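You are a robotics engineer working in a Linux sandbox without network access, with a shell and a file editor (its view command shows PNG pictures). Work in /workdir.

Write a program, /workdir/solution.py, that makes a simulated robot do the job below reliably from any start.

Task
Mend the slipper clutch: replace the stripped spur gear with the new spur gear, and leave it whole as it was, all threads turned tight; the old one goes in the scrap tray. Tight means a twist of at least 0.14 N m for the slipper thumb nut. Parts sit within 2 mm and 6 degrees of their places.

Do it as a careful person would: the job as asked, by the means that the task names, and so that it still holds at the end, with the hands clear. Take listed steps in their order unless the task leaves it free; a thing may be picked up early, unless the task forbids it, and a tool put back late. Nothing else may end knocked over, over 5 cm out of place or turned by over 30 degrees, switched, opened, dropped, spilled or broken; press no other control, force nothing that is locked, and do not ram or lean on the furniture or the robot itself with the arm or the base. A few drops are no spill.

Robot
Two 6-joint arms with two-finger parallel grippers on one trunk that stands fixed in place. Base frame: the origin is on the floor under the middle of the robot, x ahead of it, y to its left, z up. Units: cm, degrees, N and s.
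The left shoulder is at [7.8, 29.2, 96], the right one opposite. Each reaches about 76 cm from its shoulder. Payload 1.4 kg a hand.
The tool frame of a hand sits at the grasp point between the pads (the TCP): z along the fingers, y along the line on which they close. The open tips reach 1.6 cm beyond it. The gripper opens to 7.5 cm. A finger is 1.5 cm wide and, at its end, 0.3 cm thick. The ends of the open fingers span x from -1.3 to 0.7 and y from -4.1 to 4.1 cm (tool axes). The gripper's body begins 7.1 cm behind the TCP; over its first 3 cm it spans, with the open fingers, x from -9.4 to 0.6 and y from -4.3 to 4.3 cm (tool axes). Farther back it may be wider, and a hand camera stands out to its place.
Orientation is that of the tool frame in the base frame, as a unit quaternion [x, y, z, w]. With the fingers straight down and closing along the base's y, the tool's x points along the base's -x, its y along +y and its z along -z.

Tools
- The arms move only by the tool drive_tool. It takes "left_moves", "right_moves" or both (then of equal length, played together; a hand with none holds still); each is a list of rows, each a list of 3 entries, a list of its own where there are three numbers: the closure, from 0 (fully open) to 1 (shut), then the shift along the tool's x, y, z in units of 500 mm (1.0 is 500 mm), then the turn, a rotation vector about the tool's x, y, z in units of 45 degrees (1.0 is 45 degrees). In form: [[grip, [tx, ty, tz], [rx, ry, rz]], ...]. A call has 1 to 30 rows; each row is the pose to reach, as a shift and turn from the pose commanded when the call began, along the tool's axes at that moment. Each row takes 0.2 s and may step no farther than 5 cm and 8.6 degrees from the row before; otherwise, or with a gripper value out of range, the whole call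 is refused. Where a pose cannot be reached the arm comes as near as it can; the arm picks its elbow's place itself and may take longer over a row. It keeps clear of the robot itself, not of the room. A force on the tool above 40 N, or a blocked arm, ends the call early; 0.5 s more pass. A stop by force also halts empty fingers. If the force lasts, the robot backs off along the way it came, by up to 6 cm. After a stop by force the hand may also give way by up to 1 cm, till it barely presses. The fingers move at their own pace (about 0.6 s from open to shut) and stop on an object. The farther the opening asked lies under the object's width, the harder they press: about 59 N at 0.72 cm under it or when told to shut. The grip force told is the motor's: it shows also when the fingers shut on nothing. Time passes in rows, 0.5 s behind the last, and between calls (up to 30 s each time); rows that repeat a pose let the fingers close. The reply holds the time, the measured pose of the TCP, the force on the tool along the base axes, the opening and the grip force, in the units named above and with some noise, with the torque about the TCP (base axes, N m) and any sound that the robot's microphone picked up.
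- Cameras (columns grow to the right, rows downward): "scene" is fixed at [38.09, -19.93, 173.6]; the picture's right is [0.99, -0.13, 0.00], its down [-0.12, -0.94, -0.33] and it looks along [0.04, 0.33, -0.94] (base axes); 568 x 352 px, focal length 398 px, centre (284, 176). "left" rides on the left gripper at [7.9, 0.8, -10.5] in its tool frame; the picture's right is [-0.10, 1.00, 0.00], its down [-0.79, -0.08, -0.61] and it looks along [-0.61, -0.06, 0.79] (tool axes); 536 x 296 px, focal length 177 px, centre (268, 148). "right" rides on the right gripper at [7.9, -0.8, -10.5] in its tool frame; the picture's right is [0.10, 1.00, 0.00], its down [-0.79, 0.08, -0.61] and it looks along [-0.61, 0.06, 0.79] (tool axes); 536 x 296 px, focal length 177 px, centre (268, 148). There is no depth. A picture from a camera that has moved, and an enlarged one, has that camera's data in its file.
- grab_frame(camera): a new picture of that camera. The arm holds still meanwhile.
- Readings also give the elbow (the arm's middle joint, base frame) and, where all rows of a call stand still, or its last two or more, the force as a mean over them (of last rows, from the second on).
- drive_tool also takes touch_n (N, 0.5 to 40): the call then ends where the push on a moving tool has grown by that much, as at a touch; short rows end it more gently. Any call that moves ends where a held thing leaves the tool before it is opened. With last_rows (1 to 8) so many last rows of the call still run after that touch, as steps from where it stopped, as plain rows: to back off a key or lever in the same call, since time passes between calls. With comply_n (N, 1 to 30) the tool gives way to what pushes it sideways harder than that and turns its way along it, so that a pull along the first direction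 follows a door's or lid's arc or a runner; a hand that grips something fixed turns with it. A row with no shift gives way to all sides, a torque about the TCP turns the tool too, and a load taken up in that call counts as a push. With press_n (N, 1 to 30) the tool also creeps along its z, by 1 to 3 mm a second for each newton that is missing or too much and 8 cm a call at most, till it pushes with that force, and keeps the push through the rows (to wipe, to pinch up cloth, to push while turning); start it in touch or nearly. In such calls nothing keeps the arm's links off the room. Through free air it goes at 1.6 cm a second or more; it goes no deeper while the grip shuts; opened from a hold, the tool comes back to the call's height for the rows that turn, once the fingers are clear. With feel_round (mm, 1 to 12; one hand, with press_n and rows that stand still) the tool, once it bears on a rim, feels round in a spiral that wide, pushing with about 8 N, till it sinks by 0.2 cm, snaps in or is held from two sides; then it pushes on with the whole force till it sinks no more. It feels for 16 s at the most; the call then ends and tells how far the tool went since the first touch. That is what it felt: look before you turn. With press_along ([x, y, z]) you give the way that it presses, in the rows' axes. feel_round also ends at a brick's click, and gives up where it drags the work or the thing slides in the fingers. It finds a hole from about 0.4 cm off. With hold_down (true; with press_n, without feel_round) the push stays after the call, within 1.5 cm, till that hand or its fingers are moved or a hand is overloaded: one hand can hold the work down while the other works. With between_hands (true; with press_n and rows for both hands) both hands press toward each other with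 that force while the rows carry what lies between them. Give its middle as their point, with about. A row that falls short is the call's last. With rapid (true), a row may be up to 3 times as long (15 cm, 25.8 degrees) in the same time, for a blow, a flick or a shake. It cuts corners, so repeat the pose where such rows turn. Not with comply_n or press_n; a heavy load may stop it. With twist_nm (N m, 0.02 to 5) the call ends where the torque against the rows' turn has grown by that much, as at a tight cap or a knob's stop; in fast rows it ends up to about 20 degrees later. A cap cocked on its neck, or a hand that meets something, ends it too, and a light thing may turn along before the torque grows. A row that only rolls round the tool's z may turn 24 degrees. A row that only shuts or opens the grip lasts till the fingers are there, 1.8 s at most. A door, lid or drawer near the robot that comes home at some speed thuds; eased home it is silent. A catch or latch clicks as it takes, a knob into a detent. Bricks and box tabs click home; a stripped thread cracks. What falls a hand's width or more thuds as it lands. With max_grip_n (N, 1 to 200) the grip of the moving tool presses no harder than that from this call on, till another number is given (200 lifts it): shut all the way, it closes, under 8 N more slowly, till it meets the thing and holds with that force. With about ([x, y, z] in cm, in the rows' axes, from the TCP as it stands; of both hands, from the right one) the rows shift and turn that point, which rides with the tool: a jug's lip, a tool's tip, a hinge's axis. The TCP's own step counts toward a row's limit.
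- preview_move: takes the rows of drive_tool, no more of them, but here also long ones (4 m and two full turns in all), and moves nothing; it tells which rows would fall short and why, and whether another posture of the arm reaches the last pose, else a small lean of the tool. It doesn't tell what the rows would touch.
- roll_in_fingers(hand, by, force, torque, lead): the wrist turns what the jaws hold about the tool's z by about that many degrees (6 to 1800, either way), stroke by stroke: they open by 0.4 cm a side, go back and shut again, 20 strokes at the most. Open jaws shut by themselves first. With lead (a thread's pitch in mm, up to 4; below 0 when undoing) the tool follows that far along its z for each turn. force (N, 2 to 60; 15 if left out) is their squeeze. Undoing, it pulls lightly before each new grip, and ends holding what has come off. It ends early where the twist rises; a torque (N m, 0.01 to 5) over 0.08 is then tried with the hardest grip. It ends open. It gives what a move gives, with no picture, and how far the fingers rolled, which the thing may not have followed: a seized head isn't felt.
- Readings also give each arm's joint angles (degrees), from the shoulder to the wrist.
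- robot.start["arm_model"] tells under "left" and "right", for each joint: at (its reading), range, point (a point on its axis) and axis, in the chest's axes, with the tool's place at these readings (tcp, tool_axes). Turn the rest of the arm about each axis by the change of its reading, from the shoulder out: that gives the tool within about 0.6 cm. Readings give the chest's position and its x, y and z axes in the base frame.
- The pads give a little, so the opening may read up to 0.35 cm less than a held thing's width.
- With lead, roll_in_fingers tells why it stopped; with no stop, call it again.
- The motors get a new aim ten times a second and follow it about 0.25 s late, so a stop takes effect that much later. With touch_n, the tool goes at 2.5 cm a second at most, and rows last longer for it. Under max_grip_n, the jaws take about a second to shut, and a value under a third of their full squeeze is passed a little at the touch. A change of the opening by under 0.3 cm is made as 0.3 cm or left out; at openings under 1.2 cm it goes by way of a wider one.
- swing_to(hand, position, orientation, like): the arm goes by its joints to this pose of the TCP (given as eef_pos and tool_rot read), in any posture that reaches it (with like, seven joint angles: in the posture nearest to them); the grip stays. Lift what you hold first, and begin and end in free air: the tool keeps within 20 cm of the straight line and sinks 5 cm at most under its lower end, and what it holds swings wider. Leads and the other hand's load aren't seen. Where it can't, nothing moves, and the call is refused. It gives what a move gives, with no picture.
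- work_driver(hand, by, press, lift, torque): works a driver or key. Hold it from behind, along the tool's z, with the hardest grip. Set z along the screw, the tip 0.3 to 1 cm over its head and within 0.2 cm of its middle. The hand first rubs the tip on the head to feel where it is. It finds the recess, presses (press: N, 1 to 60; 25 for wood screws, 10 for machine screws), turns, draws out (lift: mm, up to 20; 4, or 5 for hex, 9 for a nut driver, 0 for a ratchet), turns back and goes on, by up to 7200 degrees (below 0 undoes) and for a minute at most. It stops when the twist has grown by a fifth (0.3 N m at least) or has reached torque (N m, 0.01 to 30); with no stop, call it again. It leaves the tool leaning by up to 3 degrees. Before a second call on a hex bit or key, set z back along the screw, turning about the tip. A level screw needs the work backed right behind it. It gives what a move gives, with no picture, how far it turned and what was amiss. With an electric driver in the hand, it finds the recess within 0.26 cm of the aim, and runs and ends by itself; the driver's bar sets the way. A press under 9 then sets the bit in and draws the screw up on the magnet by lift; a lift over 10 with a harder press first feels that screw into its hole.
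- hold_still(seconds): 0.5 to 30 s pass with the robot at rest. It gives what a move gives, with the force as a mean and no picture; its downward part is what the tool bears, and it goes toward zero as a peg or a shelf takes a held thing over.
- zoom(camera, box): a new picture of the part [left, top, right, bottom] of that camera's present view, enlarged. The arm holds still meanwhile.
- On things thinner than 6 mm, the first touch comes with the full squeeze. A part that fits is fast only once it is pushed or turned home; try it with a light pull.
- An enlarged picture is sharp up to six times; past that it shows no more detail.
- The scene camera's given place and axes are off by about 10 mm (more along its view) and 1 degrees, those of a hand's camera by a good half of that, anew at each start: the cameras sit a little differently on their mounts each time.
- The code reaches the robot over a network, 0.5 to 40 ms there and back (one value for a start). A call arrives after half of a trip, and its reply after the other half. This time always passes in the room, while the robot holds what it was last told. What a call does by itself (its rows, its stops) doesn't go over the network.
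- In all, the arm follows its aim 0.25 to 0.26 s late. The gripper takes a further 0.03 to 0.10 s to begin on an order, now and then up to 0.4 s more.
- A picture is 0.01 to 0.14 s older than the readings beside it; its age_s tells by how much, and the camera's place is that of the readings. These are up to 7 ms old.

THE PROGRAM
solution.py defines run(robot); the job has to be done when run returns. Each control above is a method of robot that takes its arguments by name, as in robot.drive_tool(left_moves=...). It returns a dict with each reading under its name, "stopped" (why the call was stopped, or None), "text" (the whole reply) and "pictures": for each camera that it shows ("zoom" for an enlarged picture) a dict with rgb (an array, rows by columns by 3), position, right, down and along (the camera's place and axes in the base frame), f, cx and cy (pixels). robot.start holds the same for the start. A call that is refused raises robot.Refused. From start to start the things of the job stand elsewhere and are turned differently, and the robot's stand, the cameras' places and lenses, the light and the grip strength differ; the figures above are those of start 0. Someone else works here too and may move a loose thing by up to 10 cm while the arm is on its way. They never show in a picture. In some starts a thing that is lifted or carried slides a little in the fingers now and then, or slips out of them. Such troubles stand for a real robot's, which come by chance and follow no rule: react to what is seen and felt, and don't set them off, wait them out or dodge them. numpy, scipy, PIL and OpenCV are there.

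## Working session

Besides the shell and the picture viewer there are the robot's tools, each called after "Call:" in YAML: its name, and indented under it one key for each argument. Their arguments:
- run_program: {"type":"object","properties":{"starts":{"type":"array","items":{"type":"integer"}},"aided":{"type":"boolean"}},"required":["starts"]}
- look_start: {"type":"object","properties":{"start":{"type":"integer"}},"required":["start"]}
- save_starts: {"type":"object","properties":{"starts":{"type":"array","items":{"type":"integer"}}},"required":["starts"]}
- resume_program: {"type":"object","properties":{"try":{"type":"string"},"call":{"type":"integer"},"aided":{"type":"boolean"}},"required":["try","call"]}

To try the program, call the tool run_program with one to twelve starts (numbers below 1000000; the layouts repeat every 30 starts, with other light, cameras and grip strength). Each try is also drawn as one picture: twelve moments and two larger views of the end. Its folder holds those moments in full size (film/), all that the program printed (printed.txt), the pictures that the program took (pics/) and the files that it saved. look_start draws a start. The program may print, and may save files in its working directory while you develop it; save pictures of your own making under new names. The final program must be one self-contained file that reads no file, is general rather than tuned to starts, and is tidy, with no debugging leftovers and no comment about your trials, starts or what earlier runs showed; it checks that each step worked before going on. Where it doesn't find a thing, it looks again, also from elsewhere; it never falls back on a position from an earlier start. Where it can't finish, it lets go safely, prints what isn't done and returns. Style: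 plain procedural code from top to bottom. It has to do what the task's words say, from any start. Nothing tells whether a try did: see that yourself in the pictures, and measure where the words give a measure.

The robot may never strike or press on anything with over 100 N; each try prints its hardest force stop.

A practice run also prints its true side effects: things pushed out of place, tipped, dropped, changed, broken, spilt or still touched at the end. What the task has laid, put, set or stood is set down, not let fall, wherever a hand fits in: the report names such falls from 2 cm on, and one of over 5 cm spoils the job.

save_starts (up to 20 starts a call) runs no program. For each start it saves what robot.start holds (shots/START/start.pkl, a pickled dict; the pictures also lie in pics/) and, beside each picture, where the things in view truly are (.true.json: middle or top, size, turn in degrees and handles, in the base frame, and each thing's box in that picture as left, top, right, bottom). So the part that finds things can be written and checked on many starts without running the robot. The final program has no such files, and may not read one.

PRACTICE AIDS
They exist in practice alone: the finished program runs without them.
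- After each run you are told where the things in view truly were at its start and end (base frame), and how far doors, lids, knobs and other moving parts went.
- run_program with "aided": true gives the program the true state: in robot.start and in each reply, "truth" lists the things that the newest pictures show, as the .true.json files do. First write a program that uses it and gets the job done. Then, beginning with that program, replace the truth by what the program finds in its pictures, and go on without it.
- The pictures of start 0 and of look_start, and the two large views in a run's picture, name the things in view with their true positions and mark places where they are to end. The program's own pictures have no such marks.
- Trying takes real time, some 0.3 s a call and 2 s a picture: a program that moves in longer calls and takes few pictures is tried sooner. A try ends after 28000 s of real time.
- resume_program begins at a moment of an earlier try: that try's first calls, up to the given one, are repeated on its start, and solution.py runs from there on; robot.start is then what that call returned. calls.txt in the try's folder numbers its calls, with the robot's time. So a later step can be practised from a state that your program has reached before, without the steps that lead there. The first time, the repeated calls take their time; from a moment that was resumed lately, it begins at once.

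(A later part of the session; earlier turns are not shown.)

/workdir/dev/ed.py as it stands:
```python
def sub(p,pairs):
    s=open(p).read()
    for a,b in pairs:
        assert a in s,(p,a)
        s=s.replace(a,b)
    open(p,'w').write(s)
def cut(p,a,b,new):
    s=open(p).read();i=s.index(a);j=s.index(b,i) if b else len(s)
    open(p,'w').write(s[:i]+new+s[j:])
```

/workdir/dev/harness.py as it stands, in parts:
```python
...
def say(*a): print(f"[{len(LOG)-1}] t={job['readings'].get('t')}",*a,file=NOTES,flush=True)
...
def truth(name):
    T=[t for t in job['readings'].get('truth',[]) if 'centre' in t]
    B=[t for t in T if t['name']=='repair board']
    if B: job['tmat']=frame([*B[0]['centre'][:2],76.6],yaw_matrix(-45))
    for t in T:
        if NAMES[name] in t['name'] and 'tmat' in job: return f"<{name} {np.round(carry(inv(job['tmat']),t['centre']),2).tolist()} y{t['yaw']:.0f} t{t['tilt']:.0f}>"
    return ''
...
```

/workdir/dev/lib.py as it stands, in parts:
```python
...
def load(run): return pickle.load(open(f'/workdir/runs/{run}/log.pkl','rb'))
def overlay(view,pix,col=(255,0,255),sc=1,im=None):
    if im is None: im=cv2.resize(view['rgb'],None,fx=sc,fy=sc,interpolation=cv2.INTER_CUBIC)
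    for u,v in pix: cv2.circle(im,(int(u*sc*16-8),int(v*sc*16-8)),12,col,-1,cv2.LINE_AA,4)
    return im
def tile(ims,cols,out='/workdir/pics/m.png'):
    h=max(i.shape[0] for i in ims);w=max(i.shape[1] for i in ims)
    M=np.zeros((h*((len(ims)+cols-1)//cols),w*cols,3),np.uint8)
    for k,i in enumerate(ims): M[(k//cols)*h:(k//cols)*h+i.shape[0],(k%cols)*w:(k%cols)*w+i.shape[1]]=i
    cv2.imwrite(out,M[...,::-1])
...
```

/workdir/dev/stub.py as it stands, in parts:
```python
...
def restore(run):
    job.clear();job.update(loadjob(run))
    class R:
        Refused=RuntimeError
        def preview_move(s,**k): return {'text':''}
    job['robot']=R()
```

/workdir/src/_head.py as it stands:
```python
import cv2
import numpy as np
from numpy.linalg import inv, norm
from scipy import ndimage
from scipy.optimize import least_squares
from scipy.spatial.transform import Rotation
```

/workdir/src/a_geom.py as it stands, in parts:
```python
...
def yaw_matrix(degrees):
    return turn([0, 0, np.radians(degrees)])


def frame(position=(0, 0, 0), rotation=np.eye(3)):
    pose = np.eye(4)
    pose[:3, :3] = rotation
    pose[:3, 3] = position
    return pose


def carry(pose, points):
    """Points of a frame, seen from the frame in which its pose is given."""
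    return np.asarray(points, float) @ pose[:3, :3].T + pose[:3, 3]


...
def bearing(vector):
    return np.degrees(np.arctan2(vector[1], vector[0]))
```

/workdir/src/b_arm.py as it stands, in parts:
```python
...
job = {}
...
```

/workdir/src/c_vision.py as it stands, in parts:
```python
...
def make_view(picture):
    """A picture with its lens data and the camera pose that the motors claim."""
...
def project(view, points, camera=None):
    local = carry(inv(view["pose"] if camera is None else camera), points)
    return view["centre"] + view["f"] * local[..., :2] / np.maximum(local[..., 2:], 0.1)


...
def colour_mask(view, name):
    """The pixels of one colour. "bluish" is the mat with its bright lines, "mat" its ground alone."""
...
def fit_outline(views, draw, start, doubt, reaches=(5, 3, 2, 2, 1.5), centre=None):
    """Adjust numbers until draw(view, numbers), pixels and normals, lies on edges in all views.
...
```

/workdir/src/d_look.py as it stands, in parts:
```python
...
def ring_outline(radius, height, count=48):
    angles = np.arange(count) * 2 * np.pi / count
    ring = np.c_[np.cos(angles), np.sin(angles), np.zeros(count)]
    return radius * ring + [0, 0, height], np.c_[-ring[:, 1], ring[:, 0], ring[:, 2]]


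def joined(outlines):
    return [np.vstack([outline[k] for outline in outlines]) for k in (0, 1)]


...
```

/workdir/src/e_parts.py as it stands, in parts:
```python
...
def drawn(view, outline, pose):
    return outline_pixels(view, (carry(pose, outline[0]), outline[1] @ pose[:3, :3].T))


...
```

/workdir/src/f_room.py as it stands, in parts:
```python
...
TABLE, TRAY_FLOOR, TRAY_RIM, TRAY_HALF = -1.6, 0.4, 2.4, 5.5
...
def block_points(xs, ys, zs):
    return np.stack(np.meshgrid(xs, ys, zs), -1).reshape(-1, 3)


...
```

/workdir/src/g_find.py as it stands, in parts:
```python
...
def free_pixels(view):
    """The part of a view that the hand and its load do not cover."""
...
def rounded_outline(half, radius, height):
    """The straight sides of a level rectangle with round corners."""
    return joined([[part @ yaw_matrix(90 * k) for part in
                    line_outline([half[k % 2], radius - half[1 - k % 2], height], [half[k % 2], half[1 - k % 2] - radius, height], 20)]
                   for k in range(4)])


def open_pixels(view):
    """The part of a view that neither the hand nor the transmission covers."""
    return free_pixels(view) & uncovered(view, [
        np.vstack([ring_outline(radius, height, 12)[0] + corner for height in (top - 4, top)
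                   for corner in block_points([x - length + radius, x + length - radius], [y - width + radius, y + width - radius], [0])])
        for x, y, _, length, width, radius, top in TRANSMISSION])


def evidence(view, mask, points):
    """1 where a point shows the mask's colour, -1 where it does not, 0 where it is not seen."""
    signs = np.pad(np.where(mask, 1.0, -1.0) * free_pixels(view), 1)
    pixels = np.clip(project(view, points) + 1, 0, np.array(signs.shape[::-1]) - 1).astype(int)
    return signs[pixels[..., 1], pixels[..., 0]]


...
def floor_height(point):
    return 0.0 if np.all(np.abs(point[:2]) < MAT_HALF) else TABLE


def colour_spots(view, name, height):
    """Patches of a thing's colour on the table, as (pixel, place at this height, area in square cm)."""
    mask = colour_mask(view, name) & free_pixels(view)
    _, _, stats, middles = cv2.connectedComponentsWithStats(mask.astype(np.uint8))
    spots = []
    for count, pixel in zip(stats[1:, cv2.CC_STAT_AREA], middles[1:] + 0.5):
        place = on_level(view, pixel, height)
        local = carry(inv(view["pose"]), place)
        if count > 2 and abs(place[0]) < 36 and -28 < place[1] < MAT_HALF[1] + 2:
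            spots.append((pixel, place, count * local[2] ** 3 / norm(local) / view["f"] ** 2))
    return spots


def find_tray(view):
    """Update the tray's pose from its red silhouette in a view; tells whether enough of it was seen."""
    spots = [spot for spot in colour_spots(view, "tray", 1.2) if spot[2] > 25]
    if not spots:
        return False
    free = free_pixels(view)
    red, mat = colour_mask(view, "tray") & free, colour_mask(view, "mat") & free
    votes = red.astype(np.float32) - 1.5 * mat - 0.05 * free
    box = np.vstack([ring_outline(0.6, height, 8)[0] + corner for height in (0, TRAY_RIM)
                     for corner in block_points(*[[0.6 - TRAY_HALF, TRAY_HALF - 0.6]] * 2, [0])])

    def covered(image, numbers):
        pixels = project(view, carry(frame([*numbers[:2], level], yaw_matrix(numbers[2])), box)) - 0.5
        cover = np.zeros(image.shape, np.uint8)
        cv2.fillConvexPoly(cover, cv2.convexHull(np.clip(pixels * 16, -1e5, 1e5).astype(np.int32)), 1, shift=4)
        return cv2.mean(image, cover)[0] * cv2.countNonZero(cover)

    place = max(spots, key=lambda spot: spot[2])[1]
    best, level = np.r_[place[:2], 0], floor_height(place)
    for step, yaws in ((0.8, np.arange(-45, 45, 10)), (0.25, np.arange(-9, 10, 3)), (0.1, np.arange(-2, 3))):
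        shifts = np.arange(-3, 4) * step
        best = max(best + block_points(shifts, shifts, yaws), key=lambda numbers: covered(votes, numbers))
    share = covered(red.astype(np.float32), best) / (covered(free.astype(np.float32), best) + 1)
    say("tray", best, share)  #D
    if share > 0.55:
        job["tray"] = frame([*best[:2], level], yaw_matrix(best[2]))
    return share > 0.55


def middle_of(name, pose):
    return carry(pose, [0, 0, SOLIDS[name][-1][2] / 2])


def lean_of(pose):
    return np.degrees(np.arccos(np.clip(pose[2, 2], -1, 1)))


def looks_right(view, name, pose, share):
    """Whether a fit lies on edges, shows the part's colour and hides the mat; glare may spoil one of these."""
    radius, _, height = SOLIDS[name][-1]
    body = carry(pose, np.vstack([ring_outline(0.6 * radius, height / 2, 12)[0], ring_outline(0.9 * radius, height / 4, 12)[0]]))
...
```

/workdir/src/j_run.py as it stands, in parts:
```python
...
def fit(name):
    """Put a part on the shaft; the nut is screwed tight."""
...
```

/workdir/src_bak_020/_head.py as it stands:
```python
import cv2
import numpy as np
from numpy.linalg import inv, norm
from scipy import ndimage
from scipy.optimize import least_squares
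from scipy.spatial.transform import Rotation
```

```bash
cd /workdir && cp -r src src_bak_026 && cat dev/lib.py dev/stub.py && ls runs dev && ls runs/024*
```

```text
import glob,pickle,sys,os
_src=''.join(open(f).read() for f in ['/workdir/src/_head.py']+sorted(glob.glob('/workdir/src/[a-z]_*.py')))
exec(compile(_src,'allsrc','exec'))
np.set_printoptions(precision=3,suppress=True,linewidth=220)
def load(run): return pickle.load(open(f'/workdir/runs/{run}/log.pkl','rb'))
def overlay(view,pix,col=(255,0,255),sc=1,im=None):
    if im is None: im=cv2.resize(view['rgb'],None,fx=sc,fy=sc,interpolation=cv2.INTER_CUBIC)
    for u,v in pix: cv2.circle(im,(int(u*sc*16-8),int(v*sc*16-8)),12,col,-1,cv2.LINE_AA,4)
    return im
def tile(ims,cols,out='/workdir/pics/m.png'):
    h=max(i.shape[0] for i in ims);w=max(i.shape[1] for i in ims)
    M=np.zeros((h*((len(ims)+cols-1)//cols),w*cols,3),np.uint8)
    for k,i in enumerate(ims): M[(k//cols)*h:(k//cols)*h+i.shape[0],(k%cols)*w:(k%cols)*w+i.shape[1]]=i
    cv2.imwrite(out,M[...,::-1])
def say(*a): print(*a)
def loadjob(run): return pickle.load(open(f'/workdir/runs/{run}/job.pkl','rb'))
class Replay:
    Refused=RuntimeError
    def __init__(s,L): s.L=L;s.i=0;s.start=L[0][2];LOG[:]=[L[0]]
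    def __getattr__(s,n):
        def f(**k):
            s.i+=1;assert s.L[s.i][0]==n,(s.i,n,s.L[s.i][0]);LOG.append(s.L[s.i]);return s.L[s.i][2]
        return f
LOG=[]
def truths(s):
    import json
    T={}
    for f in glob.glob(f'/workdir/shots/{s%30}/pics/*.true.json')+glob.glob(f'/workdir/shots/{s%30}/*.true.json'):
        j=json.load(open(f));j=j['things'] if isinstance(j,dict) and 'things' in j else j
        for t in j:
            if 'centre' in t: T[t['name']]=t
    return T
def truth(name): return ''
exec(open('/workdir/dev/lib.py').read())
def restore(run):
    job.clear();job.update(loadjob(run))
    class R:
        Refused=RuntimeError
        def preview_move(s,**k): return {'text':''}
    job['robot']=R()
dev:
base.py
brief.sh
e1.py
e2.py
e3.py
e4.py
e5.py
e6.py
ed.py
exp_fine.py
exp_t.py
g.pkl
grid.py
harness.py
kin.py
kin_part.py
lib.py
showlog.py
stub.py
t5.py
t_err.py
t_f.py
t_fing.py
t_fr.py
t_grid.py
t_stair.py
t_tip.py
views.py
x1.py
x2.py
x3.py
x4.py
x5.py
x6.py
xsetup.py

runs:
003_start8
004_start0
005_start0
005_start29
005_start3
006_start10
007_start0
007_start3
008_start0
008_start3
009_start0
009_start4
010_start4
011_start13
011_start18
011_start2
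011_start25
011_start29
011_start3
012_start3
013_start3
014_start3
015_start3
016_start3
017_start13
017_start18
017_start23
017_start35
017_start40
017_start8
018_start3
019_start3
020_start10
020_start18
020_start22
020_start25
020_start4
020_start8
021_start0
021_start13
022_start0
022_start8
023_start13
023_start8
024_start8
025_start8
026_start8
calls.txt
film
film.png
job.pkl
log.pkl
notes.txt
pics
printed.txt
solution.py
```

```bash
cd /workdir && cat > /tmp/e.py <<'EOF'
exec(open('/workdir/dev/ed.py').read())
cut('src/g_find.py','def find_tray(view):','def middle_of','''def find_tray(view):
    """Update the tray's pose from its red silhouette and its rim; tells whether enough of it was seen."""
    spots = [spot for spot in colour_spots(view, "tray", 1.2) if spot[2] > 8]
    if sum(spot[2] for spot in spots) < 25:
        return False
    free = open_pixels(view)
    red, mat = colour_mask(view, "tray") & free, colour_mask(view, "mat") & free
    votes = red.astype(np.float32) - 1.5 * mat - 0.05 * free
    box = np.vstack([ring_outline(0.6, height, 8)[0] + corner for height in (0, TRAY_RIM)
                     for corner in block_points(*[[0.6 - TRAY_HALF, TRAY_HALF - 0.6]] * 2, [0])])
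    rim = joined([rounded_outline([half, half], 0.8, TRAY_RIM) for half in (TRAY_HALF, TRAY_HALF - 0.3)])

    def pose_of(numbers):
        return frame([*numbers[:2], level], yaw_matrix(numbers[2]))

    def covered(image, numbers):
        pixels = project(view, carry(pose_of(numbers), box)) - 0.5
        cover = np.zeros(image.shape, np.uint8)
        cv2.fillConvexPoly(cover, cv2.convexHull(np.clip(pixels * 16, -1e5, 1e5).astype(np.int32)), 1, shift=4)
        return cv2.mean(image, cover)[0] * cv2.countNonZero(cover)

    place = max(spots, key=lambda spot: spot[2])[1]
    best, level = np.r_[place[:2], 0], floor_height(place)
    for step, yaws in ((1.2, np.arange(-45, 45, 10)), (0.4, np.arange(-9, 10, 3)), (0.12, np.arange(-2, 3))):
        shifts = np.arange(-3, 4) * step
        best = max(best + block_points(shifts, shifts, yaws), key=lambda numbers: covered(votes, numbers))
    starts, fits = [best] + ([np.r_[job["tray"][:2, 3], bearing(job["tray"][:, 0])]] if "tray" in job else []), []
    for start in starts:
        seen = evidence(view, free, carry(pose_of(start), rim[0])) > 0
        if seen.sum() > 40:
            fits.append(fit_outline([view], lambda _, numbers: drawn(view, [part[seen] for part in rim], pose_of(numbers)),
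                                    start, [0.5, 0.5, 5], (4, 3, 2, 2)))
    fits = [(numbers, share) for numbers, share in fits if covered(votes, numbers) > 0.9 * covered(votes, best)]
    if fits:
        best = max(fits, key=lambda fit: fit[1])[0]
    share = covered(red.astype(np.float32), best) / (covered(free.astype(np.float32), best) + 1)
    say("tray", best, share, [round(fit[1], 2) for fit in fits], truth("tray"))  #D
    if share > 0.55:
        job["tray"] = pose_of(best)
    return share > 0.55


''')
sub('src/g_find.py',[('mask = colour_mask(view, name) & free_pixels(view)','mask = colour_mask(view, name) & open_pixels(view)')])
EOF
python3 /tmp/e.py; cat > /tmp/t.py <<'EOF'
exec(open('/workdir/dev/stub.py').read())
import time
ims=[]
for run in sorted(os.listdir('/workdir/runs')):
    if run<'020' or not os.path.exists(f'/workdir/runs/{run}/job.pkl'): continue
    restore(run)
    if 'views' not in job: continue
    L=load(run); job.pop('tray',None)
    for n,v in job['views'].items():
        if L[n][0]!='grab_frame' or v['pose'][2,3]<5 or n<12: continue
        view=make_view(list(L[n][2]['pictures'].values())[0]);view.update(v)
        T=[t for t in L[n][2].get('truth',[]) if 'scrap' in t['name'] and 'centre' in t]
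        t0=time.time()
        print(run,n,end=' ');ok=find_tray(view)
        print('   ',ok,round(time.time()-t0,2),[(np.round(carry(inv(job['tmat']),t['centre']),2),t['yaw']+45) for t in T] if 'tmat' in job else '')
        if ok: ims.append(overlay(view,project(view,carry(job['tray'],rounded_outline([5.5,5.5],.8,2.4)[0])),(0,255,0)))
tile(ims[:12],3)
EOF
python3 /tmp/t.py
```

```text
020_start10 13 Traceback (most recent call last):
  File "/tmp/t.py", line 14, in <module>
    print(run,n,end=' ');ok=find_tray(view)
                            ~~~~~~~~~^^^^^^
  File "allsrc", line 1000, in find_tray
  File "allsrc", line 987, in colour_spots
  File "allsrc", line 923, in open_pixels
  File "allsrc", line 909, in free_pixels
KeyError: 'load'
```

```bash
cd /workdir && sed -i "s/view.update(v)/view.update({'load':None,**v})/" /tmp/t.py && python3 /tmp/t.py 2>&1 | cut -c1-200
```

```text
020_start10 13 tray [14.834  2.854 -0.224] 0.8097531607465382 [0.79] 
    True 0.25 [(array([14.99,  3.11,  1.2 ]), 0.0)]
020_start10 178 tray [15.226  2.933 -0.43 ] 0.7049266247379455 [0.46, 0.43] 
    True 0.25 [(array([14.99,  3.11,  1.2 ]), 0.0)]
020_start18 13 tray [ 14.646  -8.226 -10.126] 0.8351206434316354 [0.79] 
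    True 0.25 [(array([14.99, -8.2 ,  1.2 ]), 170.0)]
020_start22 14     False 0.02 [(array([14.92, -9.83,  1.2 ]), 92.0)]
020_start22 19 tray [ 14.641 -10.025   3.101] 0.8314332247557004 [0.8] 
    True 0.24 [(array([14.92, -9.83,  1.2 ]), 92.0)]
020_start22 129 tray [ 14.6   -10.013   2.86 ] 0.8363192182410424 [0.8, 0.82] 
    True 0.25 [(array([14.92, -9.83,  1.2 ]), 92.0)]
020_start22 133 tray [14.737 -9.847  2.402] 0.8850842595912514 [0.66, 0.57] 
    True 0.27 [(array([14.92, -9.83,  1.2 ]), 92.0)]
020_start22 137 tray [17.93  -9.774  3.   ] 0.8648648648648649 [] 
    True 0.23 [(array([14.92, -9.83,  1.2 ]), 92.0)]
020_start22 141 tray [ 14.697 -10.082   1.372] 0.7653002309468824 [0.66] 
    True 0.22 [(array([14.92, -9.83,  1.2 ]), 92.0)]
020_start22 145 tray [ 14.455 -10.057   3.323] 0.8128980891719745 [0.81, 0.83] 
    True 0.23 [(array([14.92, -9.83,  1.2 ]), 92.0)]
020_start22 205 tray [15.222 -9.836  2.041] 0.6712782821732238 [0.53] 
    True 0.23 [(array([14.92, -9.83,  1.2 ]), 92.0)]
020_start22 337 tray [ 14.562 -10.053   3.189] 0.6818181818181818 [0.82, 0.82] 
    True 0.22 [(array([14.92, -9.83,  1.2 ]), 92.0)]
020_start22 341 tray [ 14.689 -10.187   1.865] 0.7099342332987194 [0.6, 0.57] 
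    True 0.23 [(array([14.92, -9.83,  1.2 ]), 92.0)]
020_start22 345     False 0.02 [(array([14.92, -9.83,  1.2 ]), 92.0)]
020_start22 349 tray [ 14.709 -10.144   1.174] 0.6238026124818578 [0.64, 0.64] 
    True 0.23 [(array([14.92, -9.83,  1.2 ]), 92.0)]
020_start22 353 tray [ 14.482 -10.159   2.412] 0.6644321766561513 [0.74, 0.74] 
    True 0.23 [(array([14.92, -9.83,  1.2 ]), 92.0)]
020_start25 13 tray [16.845 -4.124  2.   ] 0.8675109595713589 [] 
    True 0.23 [(array([15.98, -4.38,  1.2 ]), 180.0)]
020_start25 172 tray [16.231 -4.375 -0.48 ] 0.8903760024997396 [0.56, 0.53] 
    True 0.23 [(array([15.98, -4.38,  1.2 ]), 180.0)]
020_start25 176 tray [16.24  -4.376 -0.549] 0.8539394308695387 [0.48, 0.47] 
    True 0.23 [(array([15.98, -4.38,  1.2 ]), 180.0)]
020_start4 13 tray [14.677  2.751  0.302] 0.8303312027890761 [0.81] 
    True 0.23 [(array([14.92,  3.04,  1.2 ]), 0.0)]
020_start8 13 tray [14.83   2.916 -1.122] 0.803446075303127 [0.82] 
    True 0.23 [(array([14.99,  2.97,  1.2 ]), 0.0)]
020_start8 178 tray [15.022  2.986  0.245] 0.6417161113646738 [0.66, 0.62] 
    True 0.23 [(array([14.99,  2.97,  1.2 ]), 0.0)]
021_start0 13 tray [14.766  2.79  -0.994] 0.8245810055865923 [0.83] 
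    True 0.23 
021_start13 13 tray [14.891  2.772 -0.419] 0.8204715969989282 [0.76] 
    True 0.22 
022_start0 13 tray [14.785  2.755 -1.029] 0.8279095421952566 [0.82] 
    True 0.22 
022_start8 13 tray [14.708  2.832 -1.584] 0.8092848180677541 [0.79] 
    True 0.22 
023_start13 13 tray [14.84   2.783  0.441] 0.8212170166935918 [0.74] 
    True 0.22 
023_start8 13 tray [14.802  2.897 -1.078] 0.8148843026891808 [0.79] 
    True 0.22 
024_start8 13 tray [14.77   2.879 -0.613] 0.8139393939393941 [0.87] 
    True 0.23 [(array([14.99,  2.97,  1.2 ]), 0.0)]
024_start8 181 tray [15.076  3.131 -1.915] 0.5827287824490865 [0.52] 
    True 0.22 [(array([14.99,  2.97,  1.2 ]), 0.0)]
024_start8 185 tray [13.394  2.403  2.009] 0.6356969696969698 [0.21] 
    True 0.23 [(array([14.99,  2.97,  1.2 ]), 0.0)]
024_start8 189 tray [15.235  2.986  0.793] 0.8306313179477398 [0.5] 
    True 0.23 [(array([14.99,  2.97,  1.2 ]), 0.0)]
024_start8 193     False 0.02 [(array([14.99,  2.97,  1.2 ]), 0.0)]
024_start8 198 tray [14.957  2.834 -1.933] 0.7869281045751635 [0.79, 0.82] 
    True 0.22 [(array([14.99,  2.97,  1.2 ]), 0.0)]
024_start8 202 tray [14.998  3.033  0.067] 0.7094730780305212 [0.78] 
    True 0.23 [(array([14.99,  2.97,  1.2 ]), 0.0)]
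024_start8 206 tray [15.638  3.449 -0.105] 0.718891211978148 [0.56, 0.39] 
    True 0.23 [(array([14.99,  2.97,  1.2 ]), 0.0)]
Traceback (most recent call last):
  File "/tmp/t.py", line 10, in <module>
    if L[n][0]!='grab_frame' or v['pose'][2,3]<5 or n<12: continue
       ~^^^
IndexError: list index out of range
```

```bash
cd /workdir && cat > /tmp/t2.py <<'EOF'
exec(open('/workdir/dev/stub.py').read())
ims=[]
for run,n in (('020_start25',13),('020_start22',137),('024_start8',181),('024_start8',193),('020_start10',178),('020_start25',176)):
    restore(run);L=load(run);v=job['views'][n]
    view=make_view(list(L[n][2]['pictures'].values())[0]);view.update({'load':None,**v})
    find_tray(view)
    im=overlay(view,project(view,carry(job['tray'],rounded_outline([5.5,5.5],.8,2.4)[0])),(0,255,0))
    im[~open_pixels(view)]//=2
    ims.append(im)
tile(ims,2)
EOF
python3 /tmp/t2.py
```

```text
tray [16.845 -4.124  2.   ] 0.8675109595713589 [] 
tray [17.93  -9.774  3.   ] 0.8648648648648649 [] 
tray [15.076  3.131 -1.915] 0.5827287824490865 [0.52, 0.34] 
tray [15.226  2.933 -0.43 ] 0.7049266247379455 [0.46, 0.46] 
tray [16.24  -4.379 -0.543] 0.8537833556719875 [0.48, 0.49] 
```

View /workdir/pics/m.png

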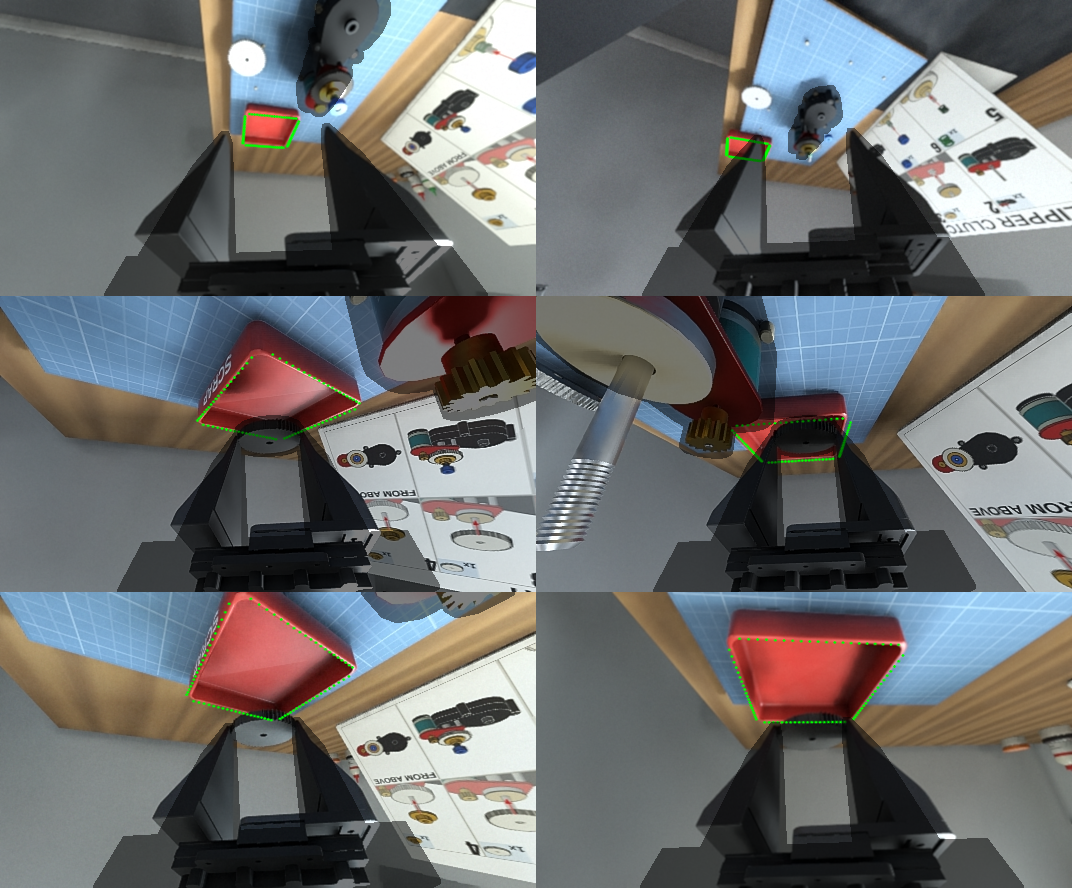

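```bash
cd /workdir && cat > /tmp/e.py <<'EOF'
exec(open('/workdir/dev/ed.py').read())
sub('src/g_find.py',[('if spot[2] > 8]\n    if sum(spot[2] for spot in spots) < 25:','if spot[2] > 3]\n    if sum(spot[2] for spot in spots) < 10:')])
cut('src/g_find.py','    starts, fits = [best]','def middle_of','''    starts, fits = [best] + ([np.r_[job["tray"][:2, 3], bearing(job["tray"][:, 0])]] if "tray" in job else []), []
    for start in starts:
        seen = evidence(view, free, carry(pose_of(start), rim[0])) > 0
        if seen.sum() > 40:
            numbers, share = fit_outline([view], lambda _, numbers: drawn(view, [part[seen] for part in rim], pose_of(numbers)),
                                         start, [0.5, 0.5, 5], (4, 3, 2, 2))
            say("tray", numbers, round(share, 2), round(covered(votes, numbers) / covered(votes, best), 2), round(covered(red, numbers) / covered(free, numbers), 2), truth("tray"))  #D
            if covered(votes, numbers) > 0.75 * covered(votes, best) and covered(red, numbers) > 0.5 * covered(free, numbers):
                fits.append((share, numbers))
    share, numbers = max(fits, key=lambda fit: fit[0], default=(0, None))
    if share > 0.4:
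        job["tray"] = pose_of(numbers)
    return share > 0.4


''')
sub('src/g_find.py',[('votes = red.astype(np.float32) - 1.5 * mat - 0.05 * free','votes = red - 1.5 * mat - 0.05 * free'),
('return cv2.mean(image, cover)[0] * cv2.countNonZero(cover)','return image[cover > 0].sum()')])
EOF
python3 /tmp/e.py; sed -i "s/if L\[n\]\[0\]!='grab_frame'/if n>=len(L) or L[n][0]!='grab_frame'/; s/run<'020'/run<'020' or run>'025'/" /tmp/t.py; python3 /tmp/t.py 2>&1 | cut -c1-200 | paste -sd' ' | sed 's/ 02[0-9]_/\n&/g'
```

```text
020_start10 13 tray [14.834  2.854 -0.224] 0.79 0.94 0.81      True 0.19 [(array([14.99,  3.11,  1.2 ]), 0.0)]
 020_start10 178 tray [15.226  2.933 -0.43 ] 0.46 0.96 0.7  tray [14.848  2.787 -1.614] 0.43 0.92 0.68      True 0.2 [(array([14.99,  3.11,  1.2 ]), 0.0)]
 020_start18 13 tray [ 14.646  -8.226 -10.126] 0.79 0.9 0.84      True 0.18 [(array([14.99, -8.2 ,  1.2 ]), 170.0)]
 020_start22 14     False 0.02 [(array([14.92, -9.83,  1.2 ]), 92.0)]
 020_start22 19 tray [ 14.641 -10.025   3.101] 0.8 0.94 0.83      True 0.18 [(array([14.92, -9.83,  1.2 ]), 92.0)]
 020_start22 129 tray [14.635 -9.999  2.437] 0.8 0.94 0.83  tray [ 14.6   -10.013   2.86 ] 0.82 0.94 0.84      True 0.18 [(array([14.92, -9.83,  1.2 ]), 92.0)]
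 020_start22 133 tray [14.737 -9.847  2.402] 0.66 0.97 0.89  tray [14.647 -9.995  4.838] 0.57 0.96 0.87      True 0.19 [(array([14.92, -9.83,  1.2 ]), 92.0)]
 020_start22 137 tray [17.027 -9.618  4.462] 0.61 0.85 0.75  tray [14.246 -9.921  3.354] 0.7 0.09 0.5      True 0.18 [(array([14.92, -9.83,  1.2 ]), 92.0)]
 020_start22 141 tray [ 14.697 -10.082   1.372] 0.66 0.94 0.77  tray [17.071 -9.973  2.362] 0.23 0.83 0.75      True 0.19 [(array([14.92, -9.83,  1.2 ]), 92.0)]
 020_start22 145 tray [ 14.48  -10.062   3.153] 0.81 0.92 0.82  tray [ 14.455 -10.057   3.323] 0.83 0.92 0.81      True 0.19 [(array([14.92, -9.83,  1.2 ]), 92.0)]
 020_start22 205 tray [15.222 -9.836  2.041] 0.53 1.0 0.67  tray [14.517 -9.989  4.721] 0.32 0.84 0.61      True 0.21 [(array([14.92, -9.83,  1.2 ]), 92.0)]
 020_start22 337 tray [ 14.565 -10.047   3.18 ] 0.82 0.91 0.68  tray [ 14.562 -10.053   3.189] 0.82 0.91 0.68      True 0.19 [(array([14.92, -9.83,  1.2 ]), 92.0)]
 020_start22 341 tray [ 14.689 -10.187   1.865] 0.6 0.96 0.71  tray [ 14.641 -10.032   5.008] 0.57 0.95 0.72      True 0.2 [(array([14.92, -9.83,  1.2 ]), 92.0)]
 020_start22 345 tray [17.875 -9.57   2.823] 0.65 0.96 0.76  tray [ 14.238 -10.092   2.009] 0.62 -0.04 0.44      True 0.19 [(array([14.92, -9.83,  1.2 ]), 92.0)]
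 020_start22 349 tray [ 14.709 -10.144   1.174] 0.64 0.93 0.62  tray [ 17.427 -10.09    0.627] 0.31 0.74 0.56      True 0.19 [(array([14.92, -9.83,  1.2 ]), 92.0)]
 020_start22 353 tray [ 14.482 -10.159   2.412] 0.74 0.91 0.66  tray [ 14.463 -10.16    2.433] 0.74 0.9 0.66      True 0.19 [(array([14.92, -9.83,  1.2 ]), 92.0)]
 020_start25 13 tray [15.689 -4.516  0.452] 0.82 0.89 0.8      True 0.18 [(array([15.98, -4.38,  1.2 ]), 180.0)]
 020_start25 172 tray [16.231 -4.375 -0.48 ] 0.56 1.0 0.89  tray [15.693 -4.664 -0.533] 0.53 0.94 0.85      True 0.2 [(array([15.98, -4.38,  1.2 ]), 180.0)]
 020_start25 176 tray [16.24  -4.376 -0.549] 0.48 1.0 0.85  tray [16.24  -4.379 -0.547] 0.47 1.0 0.85      True 0.2 [(array([15.98, -4.38,  1.2 ]), 180.0)]
 020_start4 13 tray [14.677  2.751  0.302] 0.81 0.95 0.83      True 0.18 [(array([14.92,  3.04,  1.2 ]), 0.0)]
 020_start8 13 tray [14.83   2.916 -1.122] 0.82 0.93 0.8      True 0.18 [(array([14.99,  2.97,  1.2 ]), 0.0)]
 020_start8 178 tray [15.022  2.986  0.245] 0.66 0.99 0.64  tray [14.856  2.902 -1.985] 0.62 0.94 0.62      True 0.2 [(array([14.99,  2.97,  1.2 ]), 0.0)]
 021_start0 13 tray [14.766  2.79  -0.994] 0.83 0.94 0.83      True 0.18 
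 021_start13 13 tray [14.891  2.772 -0.419] 0.76 0.92 0.82      True 0.19 
 022_start0 13 tray [14.785  2.755 -1.029] 0.82 0.94 0.83      True 0.19 
 022_start8 13 tray [14.708  2.832 -1.584] 0.79 0.94 0.81      True 0.18 
 023_start13 13 tray [14.84   2.783  0.441] 0.74 0.93 0.82      True 0.18 
 023_start8 13 tray [14.802  2.897 -1.078] 0.79 0.94 0.82      True 0.18 
 024_start8 13 tray [14.77   2.879 -0.613] 0.87 0.95 0.81      True 0.18 [(array([14.99,  2.97,  1.2 ]), 0.0)]
 024_start8 181 tray [15.076  3.131 -1.915] 0.52 0.99 0.58  tray [14.831  2.863 -1.948] 0.62 0.88 0.54      True 0.2 [(array([14.99,  2.97,  1.2 ]), 0.0)]
 024_start8 185 tray [13.394  2.403  2.009] 0.21 0.99 0.64  tray [14.839  2.856  0.625] 0.15 0.75 0.61      False 0.2 [(array([14.99,  2.97,  1.2 ]), 0.0)]
 024_start8 189 tray [15.235  2.986  0.793] 0.5 0.98 0.83  tray [14.931  2.849 -0.907] 0.68 0.88 0.78      True 0.2 [(array([14.99,  2.97,  1.2 ]), 0.0)]
 024_start8 193 tray [14.701  2.885  0.934] 0.76 0.89 0.63  tray [14.885  2.82   0.339] 0.61 0.94 0.66      True 0.19 [(array([14.99,  2.97,  1.2 ]), 0.0)]
 024_start8 198 tray [14.929  2.848 -1.249] 0.79 0.98 0.79  tray [14.896  2.828 -1.718] 0.88 0.97 0.78      True 0.18 [(array([14.99,  2.97,  1.2 ]), 0.0)]
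 024_start8 202 tray [14.998  3.033  0.067] 0.78 0.94 0.71  tray [14.987  2.775 -0.077] 0.75 0.86 0.68      True 0.2 [(array([14.99,  2.97,  1.2 ]), 0.0)]
 024_start8 206 tray [15.638  3.449 -0.105] 0.56 1.0 0.72  tray [15.16   3.197  0.19 ] 0.39 0.93 0.66      True 0.2 [(array([14.99,  2.97,  1.2 ]), 0.0)]
```

```bash
cd /workdir && cat dev/exp_t.py; cut -c1-170 runs/026*/notes.txt | head -70; grep -E 'stroke|tighten' runs/024*/notes.txt | cut -c1-160
```

```text
def run(robot):
    import pickle
    job.update(pickle.load(open('/workdir/runs/024_start8/job.pkl','rb')))
    job.update(robot=robot,readings=dict(robot.start))
    arm=job['left'];arm['aim']=read_angles(arm);arm['opening']=0
    tilt=15
    h0=heading_of(arm);c=nut_centre(arm,tilt)
    for d in np.arange(1.5,62,1.5):
        drive(arm,joint_path(arm,[frame(c)@grip_pose('nut',h0-d,tilt)]*2))
        say(d,round(h0-heading_of(arm),1),reading(arm,'torque')[2],job['readings'].get('left_gripper_force'),truth('nut')[-12:],truth('trans')[-12:],job['readings'].get('sound',''))
[6] t=7.2 eye left [ 1.036  0.031 -0.379  0.002  0.001  0.002] 0.9785714285714285
[8] t=7.2 mat [52.884 12.573 76.6  ] -46.147755088025214 0.5182291666666665
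[12] t=11.0 locate left [ 0.025  0.107  0.088 -0.097 -0.072 -0.333]
[13] t=11.0 tray [15.669  2.724  3.   ] 0.7930283224400873
[14] t=11.0 loose new gear [  5.597 -12.966  -0.023] 38.0 0.96 
[14] t=11.0 24 [34.065 69.43  23.755 60.159 93.353  2.54 ] [34.169 55.065 53.511 37.748 93.712  2.526]
[17] t=16.5 locate left [-0.328 -0.182 -0.211  0.007  0.309 -0.106]
[19] t=17.5 peek 2 [ 1.769  0.489  2.288  0.895 -3.471  0.005] [55.84  52.505 38.162]
[21] t=18.4 peek + [ 0.268  0.174 -0.031  0.061 -0.063  0.029] [55.666 52.592 38.042]
Traceback (most recent call last):
  File "solution.py", line 1835, in run
    try: _run(Rec(robot))
         ~~~~^^^^^^^^^^^^
  File "solution.py", line 1814, in run
    drive(arm,[q0]+[q0+s*(q1-q0) for s in shares]);peek(len(shares))
                          ~~^~~
TypeError: unsupported operand type(s) for -: 'NoneType' and 'float'
[409] t=530.0 stroke 75 False 0.03 <nut [-0.0, 0.99, 10.9] y-54 t0>
[413] t=544.5 stroke 218 False 0.07 <nut [-0.0, 0.99, 10.9] y162 t0>
[417] t=559.3 stroke 362 False 0.08 <nut [-0.0, 0.99, 10.8] y19 t0>
[421] t=573.8 stroke 506 False 0.05 <nut [-0.0, 0.99, 10.8] y-125 t0>
[425] t=589.5 stroke 649 False 0.07 <nut [-0.0, 0.99, 10.8] y91 t0>
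[429] t=603.3 stroke 793 False 0.06 <nut [-0.0, 0.99, 10.7] y-53 t0>
[433] t=617.4 stroke 937 False 0.11 <nut [-0.0, 0.99, 10.7] y161 t0>
[437] t=632.0 stroke 1080 False 0.05 <nut [-0.0, 0.99, 10.6] y18 t0>
[441] t=647.1 stroke 1224 False 0.11 <nut [-0.0, 0.99, 10.6] y-126 t0>
[445] t=661.5 stroke 1367 False 0.07 <nut [-0.0, 0.99, 10.6] y91 t0>
[449] t=677.1 stroke 1511 False 0.06 <nut [-0.0, 0.99, 10.5] y-53 t0>
[453] t=691.3 stroke 1654 False 0.1 <nut [-0.0, 0.99, 10.5] y163 t0>
[457] t=706.7 stroke 1797 False 0.11 <nut [-0.0, 0.99, 10.4] y19 t0>
[461] t=720.8 stroke 1941 False 0.05 <nut [-0.0, 0.99, 10.4] y-125 t0>
[465] t=734.1 stroke 2085 False 0.05 <nut [-0.07, 1.06, 10.4] y90 t0>
[469] t=748.2 stroke 2187 True -0.11 <nut [-0.0, 0.99, 10.3] y-12 t0>
[475] t=757.4 tighten 0.26 -2 True (0.07, [(1.0, 0.1, 0.11), (2.0, 0.8, 0.17)]) <nut [-0.07, 1.06, 10.3] y-15 t0> <trans [-2.47, 1.06, 5.4] y-45 t0>
```

```bash
cd /workdir && cut -c1-120 runs/025*/notes.txt | head -45
```

```text
[1] t=756.0 1.5 0.6 0.22 53.5 .4] y-15 t0> .4] y-45 t0> 
[2] t=757.0 3.0 1.4 0.21 54.3 .3] y-16 t0> .4] y-45 t0> 
[3] t=758.0 4.5 2.7 0.23 53.9 .3] y-17 t0> .4] y-45 t0> 
[4] t=759.0 6.0 4.2 0.28 54.1 .3] y-19 t0> .4] y-45 t0> 
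[5] t=759.9 7.5 5.9 0.26 54.0 .3] y-20 t0> .4] y-45 t0> 
[6] t=760.9 9.0 7.3 0.27 54.4 .3] y-22 t0> .4] y-45 t0> 
[7] t=761.8 10.5 8.5 0.3 53.7 .3] y-23 t0> .4] y-45 t0> 
[8] t=762.8 12.0 9.9 0.3 54.1 .3] y-25 t0> .4] y-45 t0> 
[9] t=763.7 13.5 11.4 0.33 53.9 .3] y-26 t0> .3] y-45 t0> 
[10] t=764.7 15.0 12.9 0.36 54.0 .3] y-27 t0> .3] y-45 t0> 
[11] t=765.6 16.5 14.7 0.37 54.3 .3] y-29 t0> .4] y-45 t0> 
[12] t=766.5 18.0 15.6 0.36 54.4 .3] y-30 t0> .3] y-45 t0> 
[13] t=767.5 19.5 17.2 0.38 53.8 .3] y-31 t0> .3] y-45 t0> 
[14] t=768.5 21.0 18.3 0.41 54.2 .3] y-33 t0> .4] y-45 t0> 
[15] t=769.4 22.5 20.1 0.37 54.0 .3] y-34 t0> .3] y-45 t0> 
[16] t=770.3 24.0 21.5 0.43 54.1 .3] y-36 t0> .4] y-45 t0> 
[17] t=771.3 25.5 23.0 0.43 53.9 .3] y-37 t0> .4] y-45 t0> 
[18] t=772.2 27.0 24.1 0.39 54.3 .3] y-38 t0> .4] y-45 t0> 
[19] t=773.2 28.5 25.6 0.44 54.3 .3] y-39 t0> .3] y-45 t0> 
[20] t=774.1 30.0 26.8 0.39 54.4 .3] y-40 t0> .3] y-45 t0> 
[21] t=775.1 31.5 28.7 0.42 53.6 .3] y-41 t0> .3] y-45 t0> 
[22] t=776.0 33.0 29.6 0.46 53.9 .3] y-42 t0> .3] y-45 t0> 
[23] t=777.0 34.5 31.7 0.48 53.9 .3] y-43 t0> .3] y-45 t0> 
[24] t=777.9 36.0 33.1 0.51 54.1 .3] y-44 t0> .4] y-45 t0> 
[25] t=778.9 37.5 34.7 0.4 53.8 .3] y-44 t0> .4] y-45 t0> 
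[26] t=779.8 39.0 36.1 0.39 53.7 .3] y-45 t0> .4] y-45 t0> 
[27] t=780.8 40.5 37.7 0.39 53.8 .3] y-45 t0> .4] y-45 t0> 
[28] t=781.7 42.0 39.4 0.38 53.7 .3] y-46 t0> .4] y-45 t0> 
[29] t=782.6 43.5 41.4 0.41 54.5 .3] y-46 t0> .3] y-45 t0> 
[30] t=783.6 45.0 42.6 0.41 54.2 .3] y-47 t0> .3] y-45 t0> 
[31] t=784.5 46.5 44.4 0.35 53.9 .3] y-47 t0> .3] y-45 t0> 
[32] t=785.5 48.0 45.5 0.33 53.8 .3] y-48 t0> .3] y-45 t0> 
[33] t=786.4 49.5 47.5 0.33 54.0 .3] y-48 t0> .3] y-45 t0> 
[34] t=787.4 51.0 49.2 0.26 53.3 .3] y-48 t0> .4] y-45 t0> 
[35] t=788.3 52.5 51.2 0.28 54.5 .3] y-48 t0> .4] y-45 t0> 
[36] t=789.3 54.0 52.6 0.23 54.0 .3] y-48 t0> .4] y-45 t0> 
[37] t=790.2 55.5 54.5 0.19 54.2 .3] y-48 t0> .4] y-45 t0> 
[38] t=791.2 57.0 56.0 0.13 53.8 .3] y-48 t0> .3] y-45 t0> 
[39] t=792.1 58.5 58.1 0.1 54.1 .3] y-48 t0> .3] y-45 t0> 
[40] t=793.1 60.0 58.9 0.11 54.3 .3] y-48 t0> .4] y-45 t0> 
[41] t=794.0 61.5 60.7 0.11 54.3 .3] y-48 t0> .4] y-45 t0> 
```

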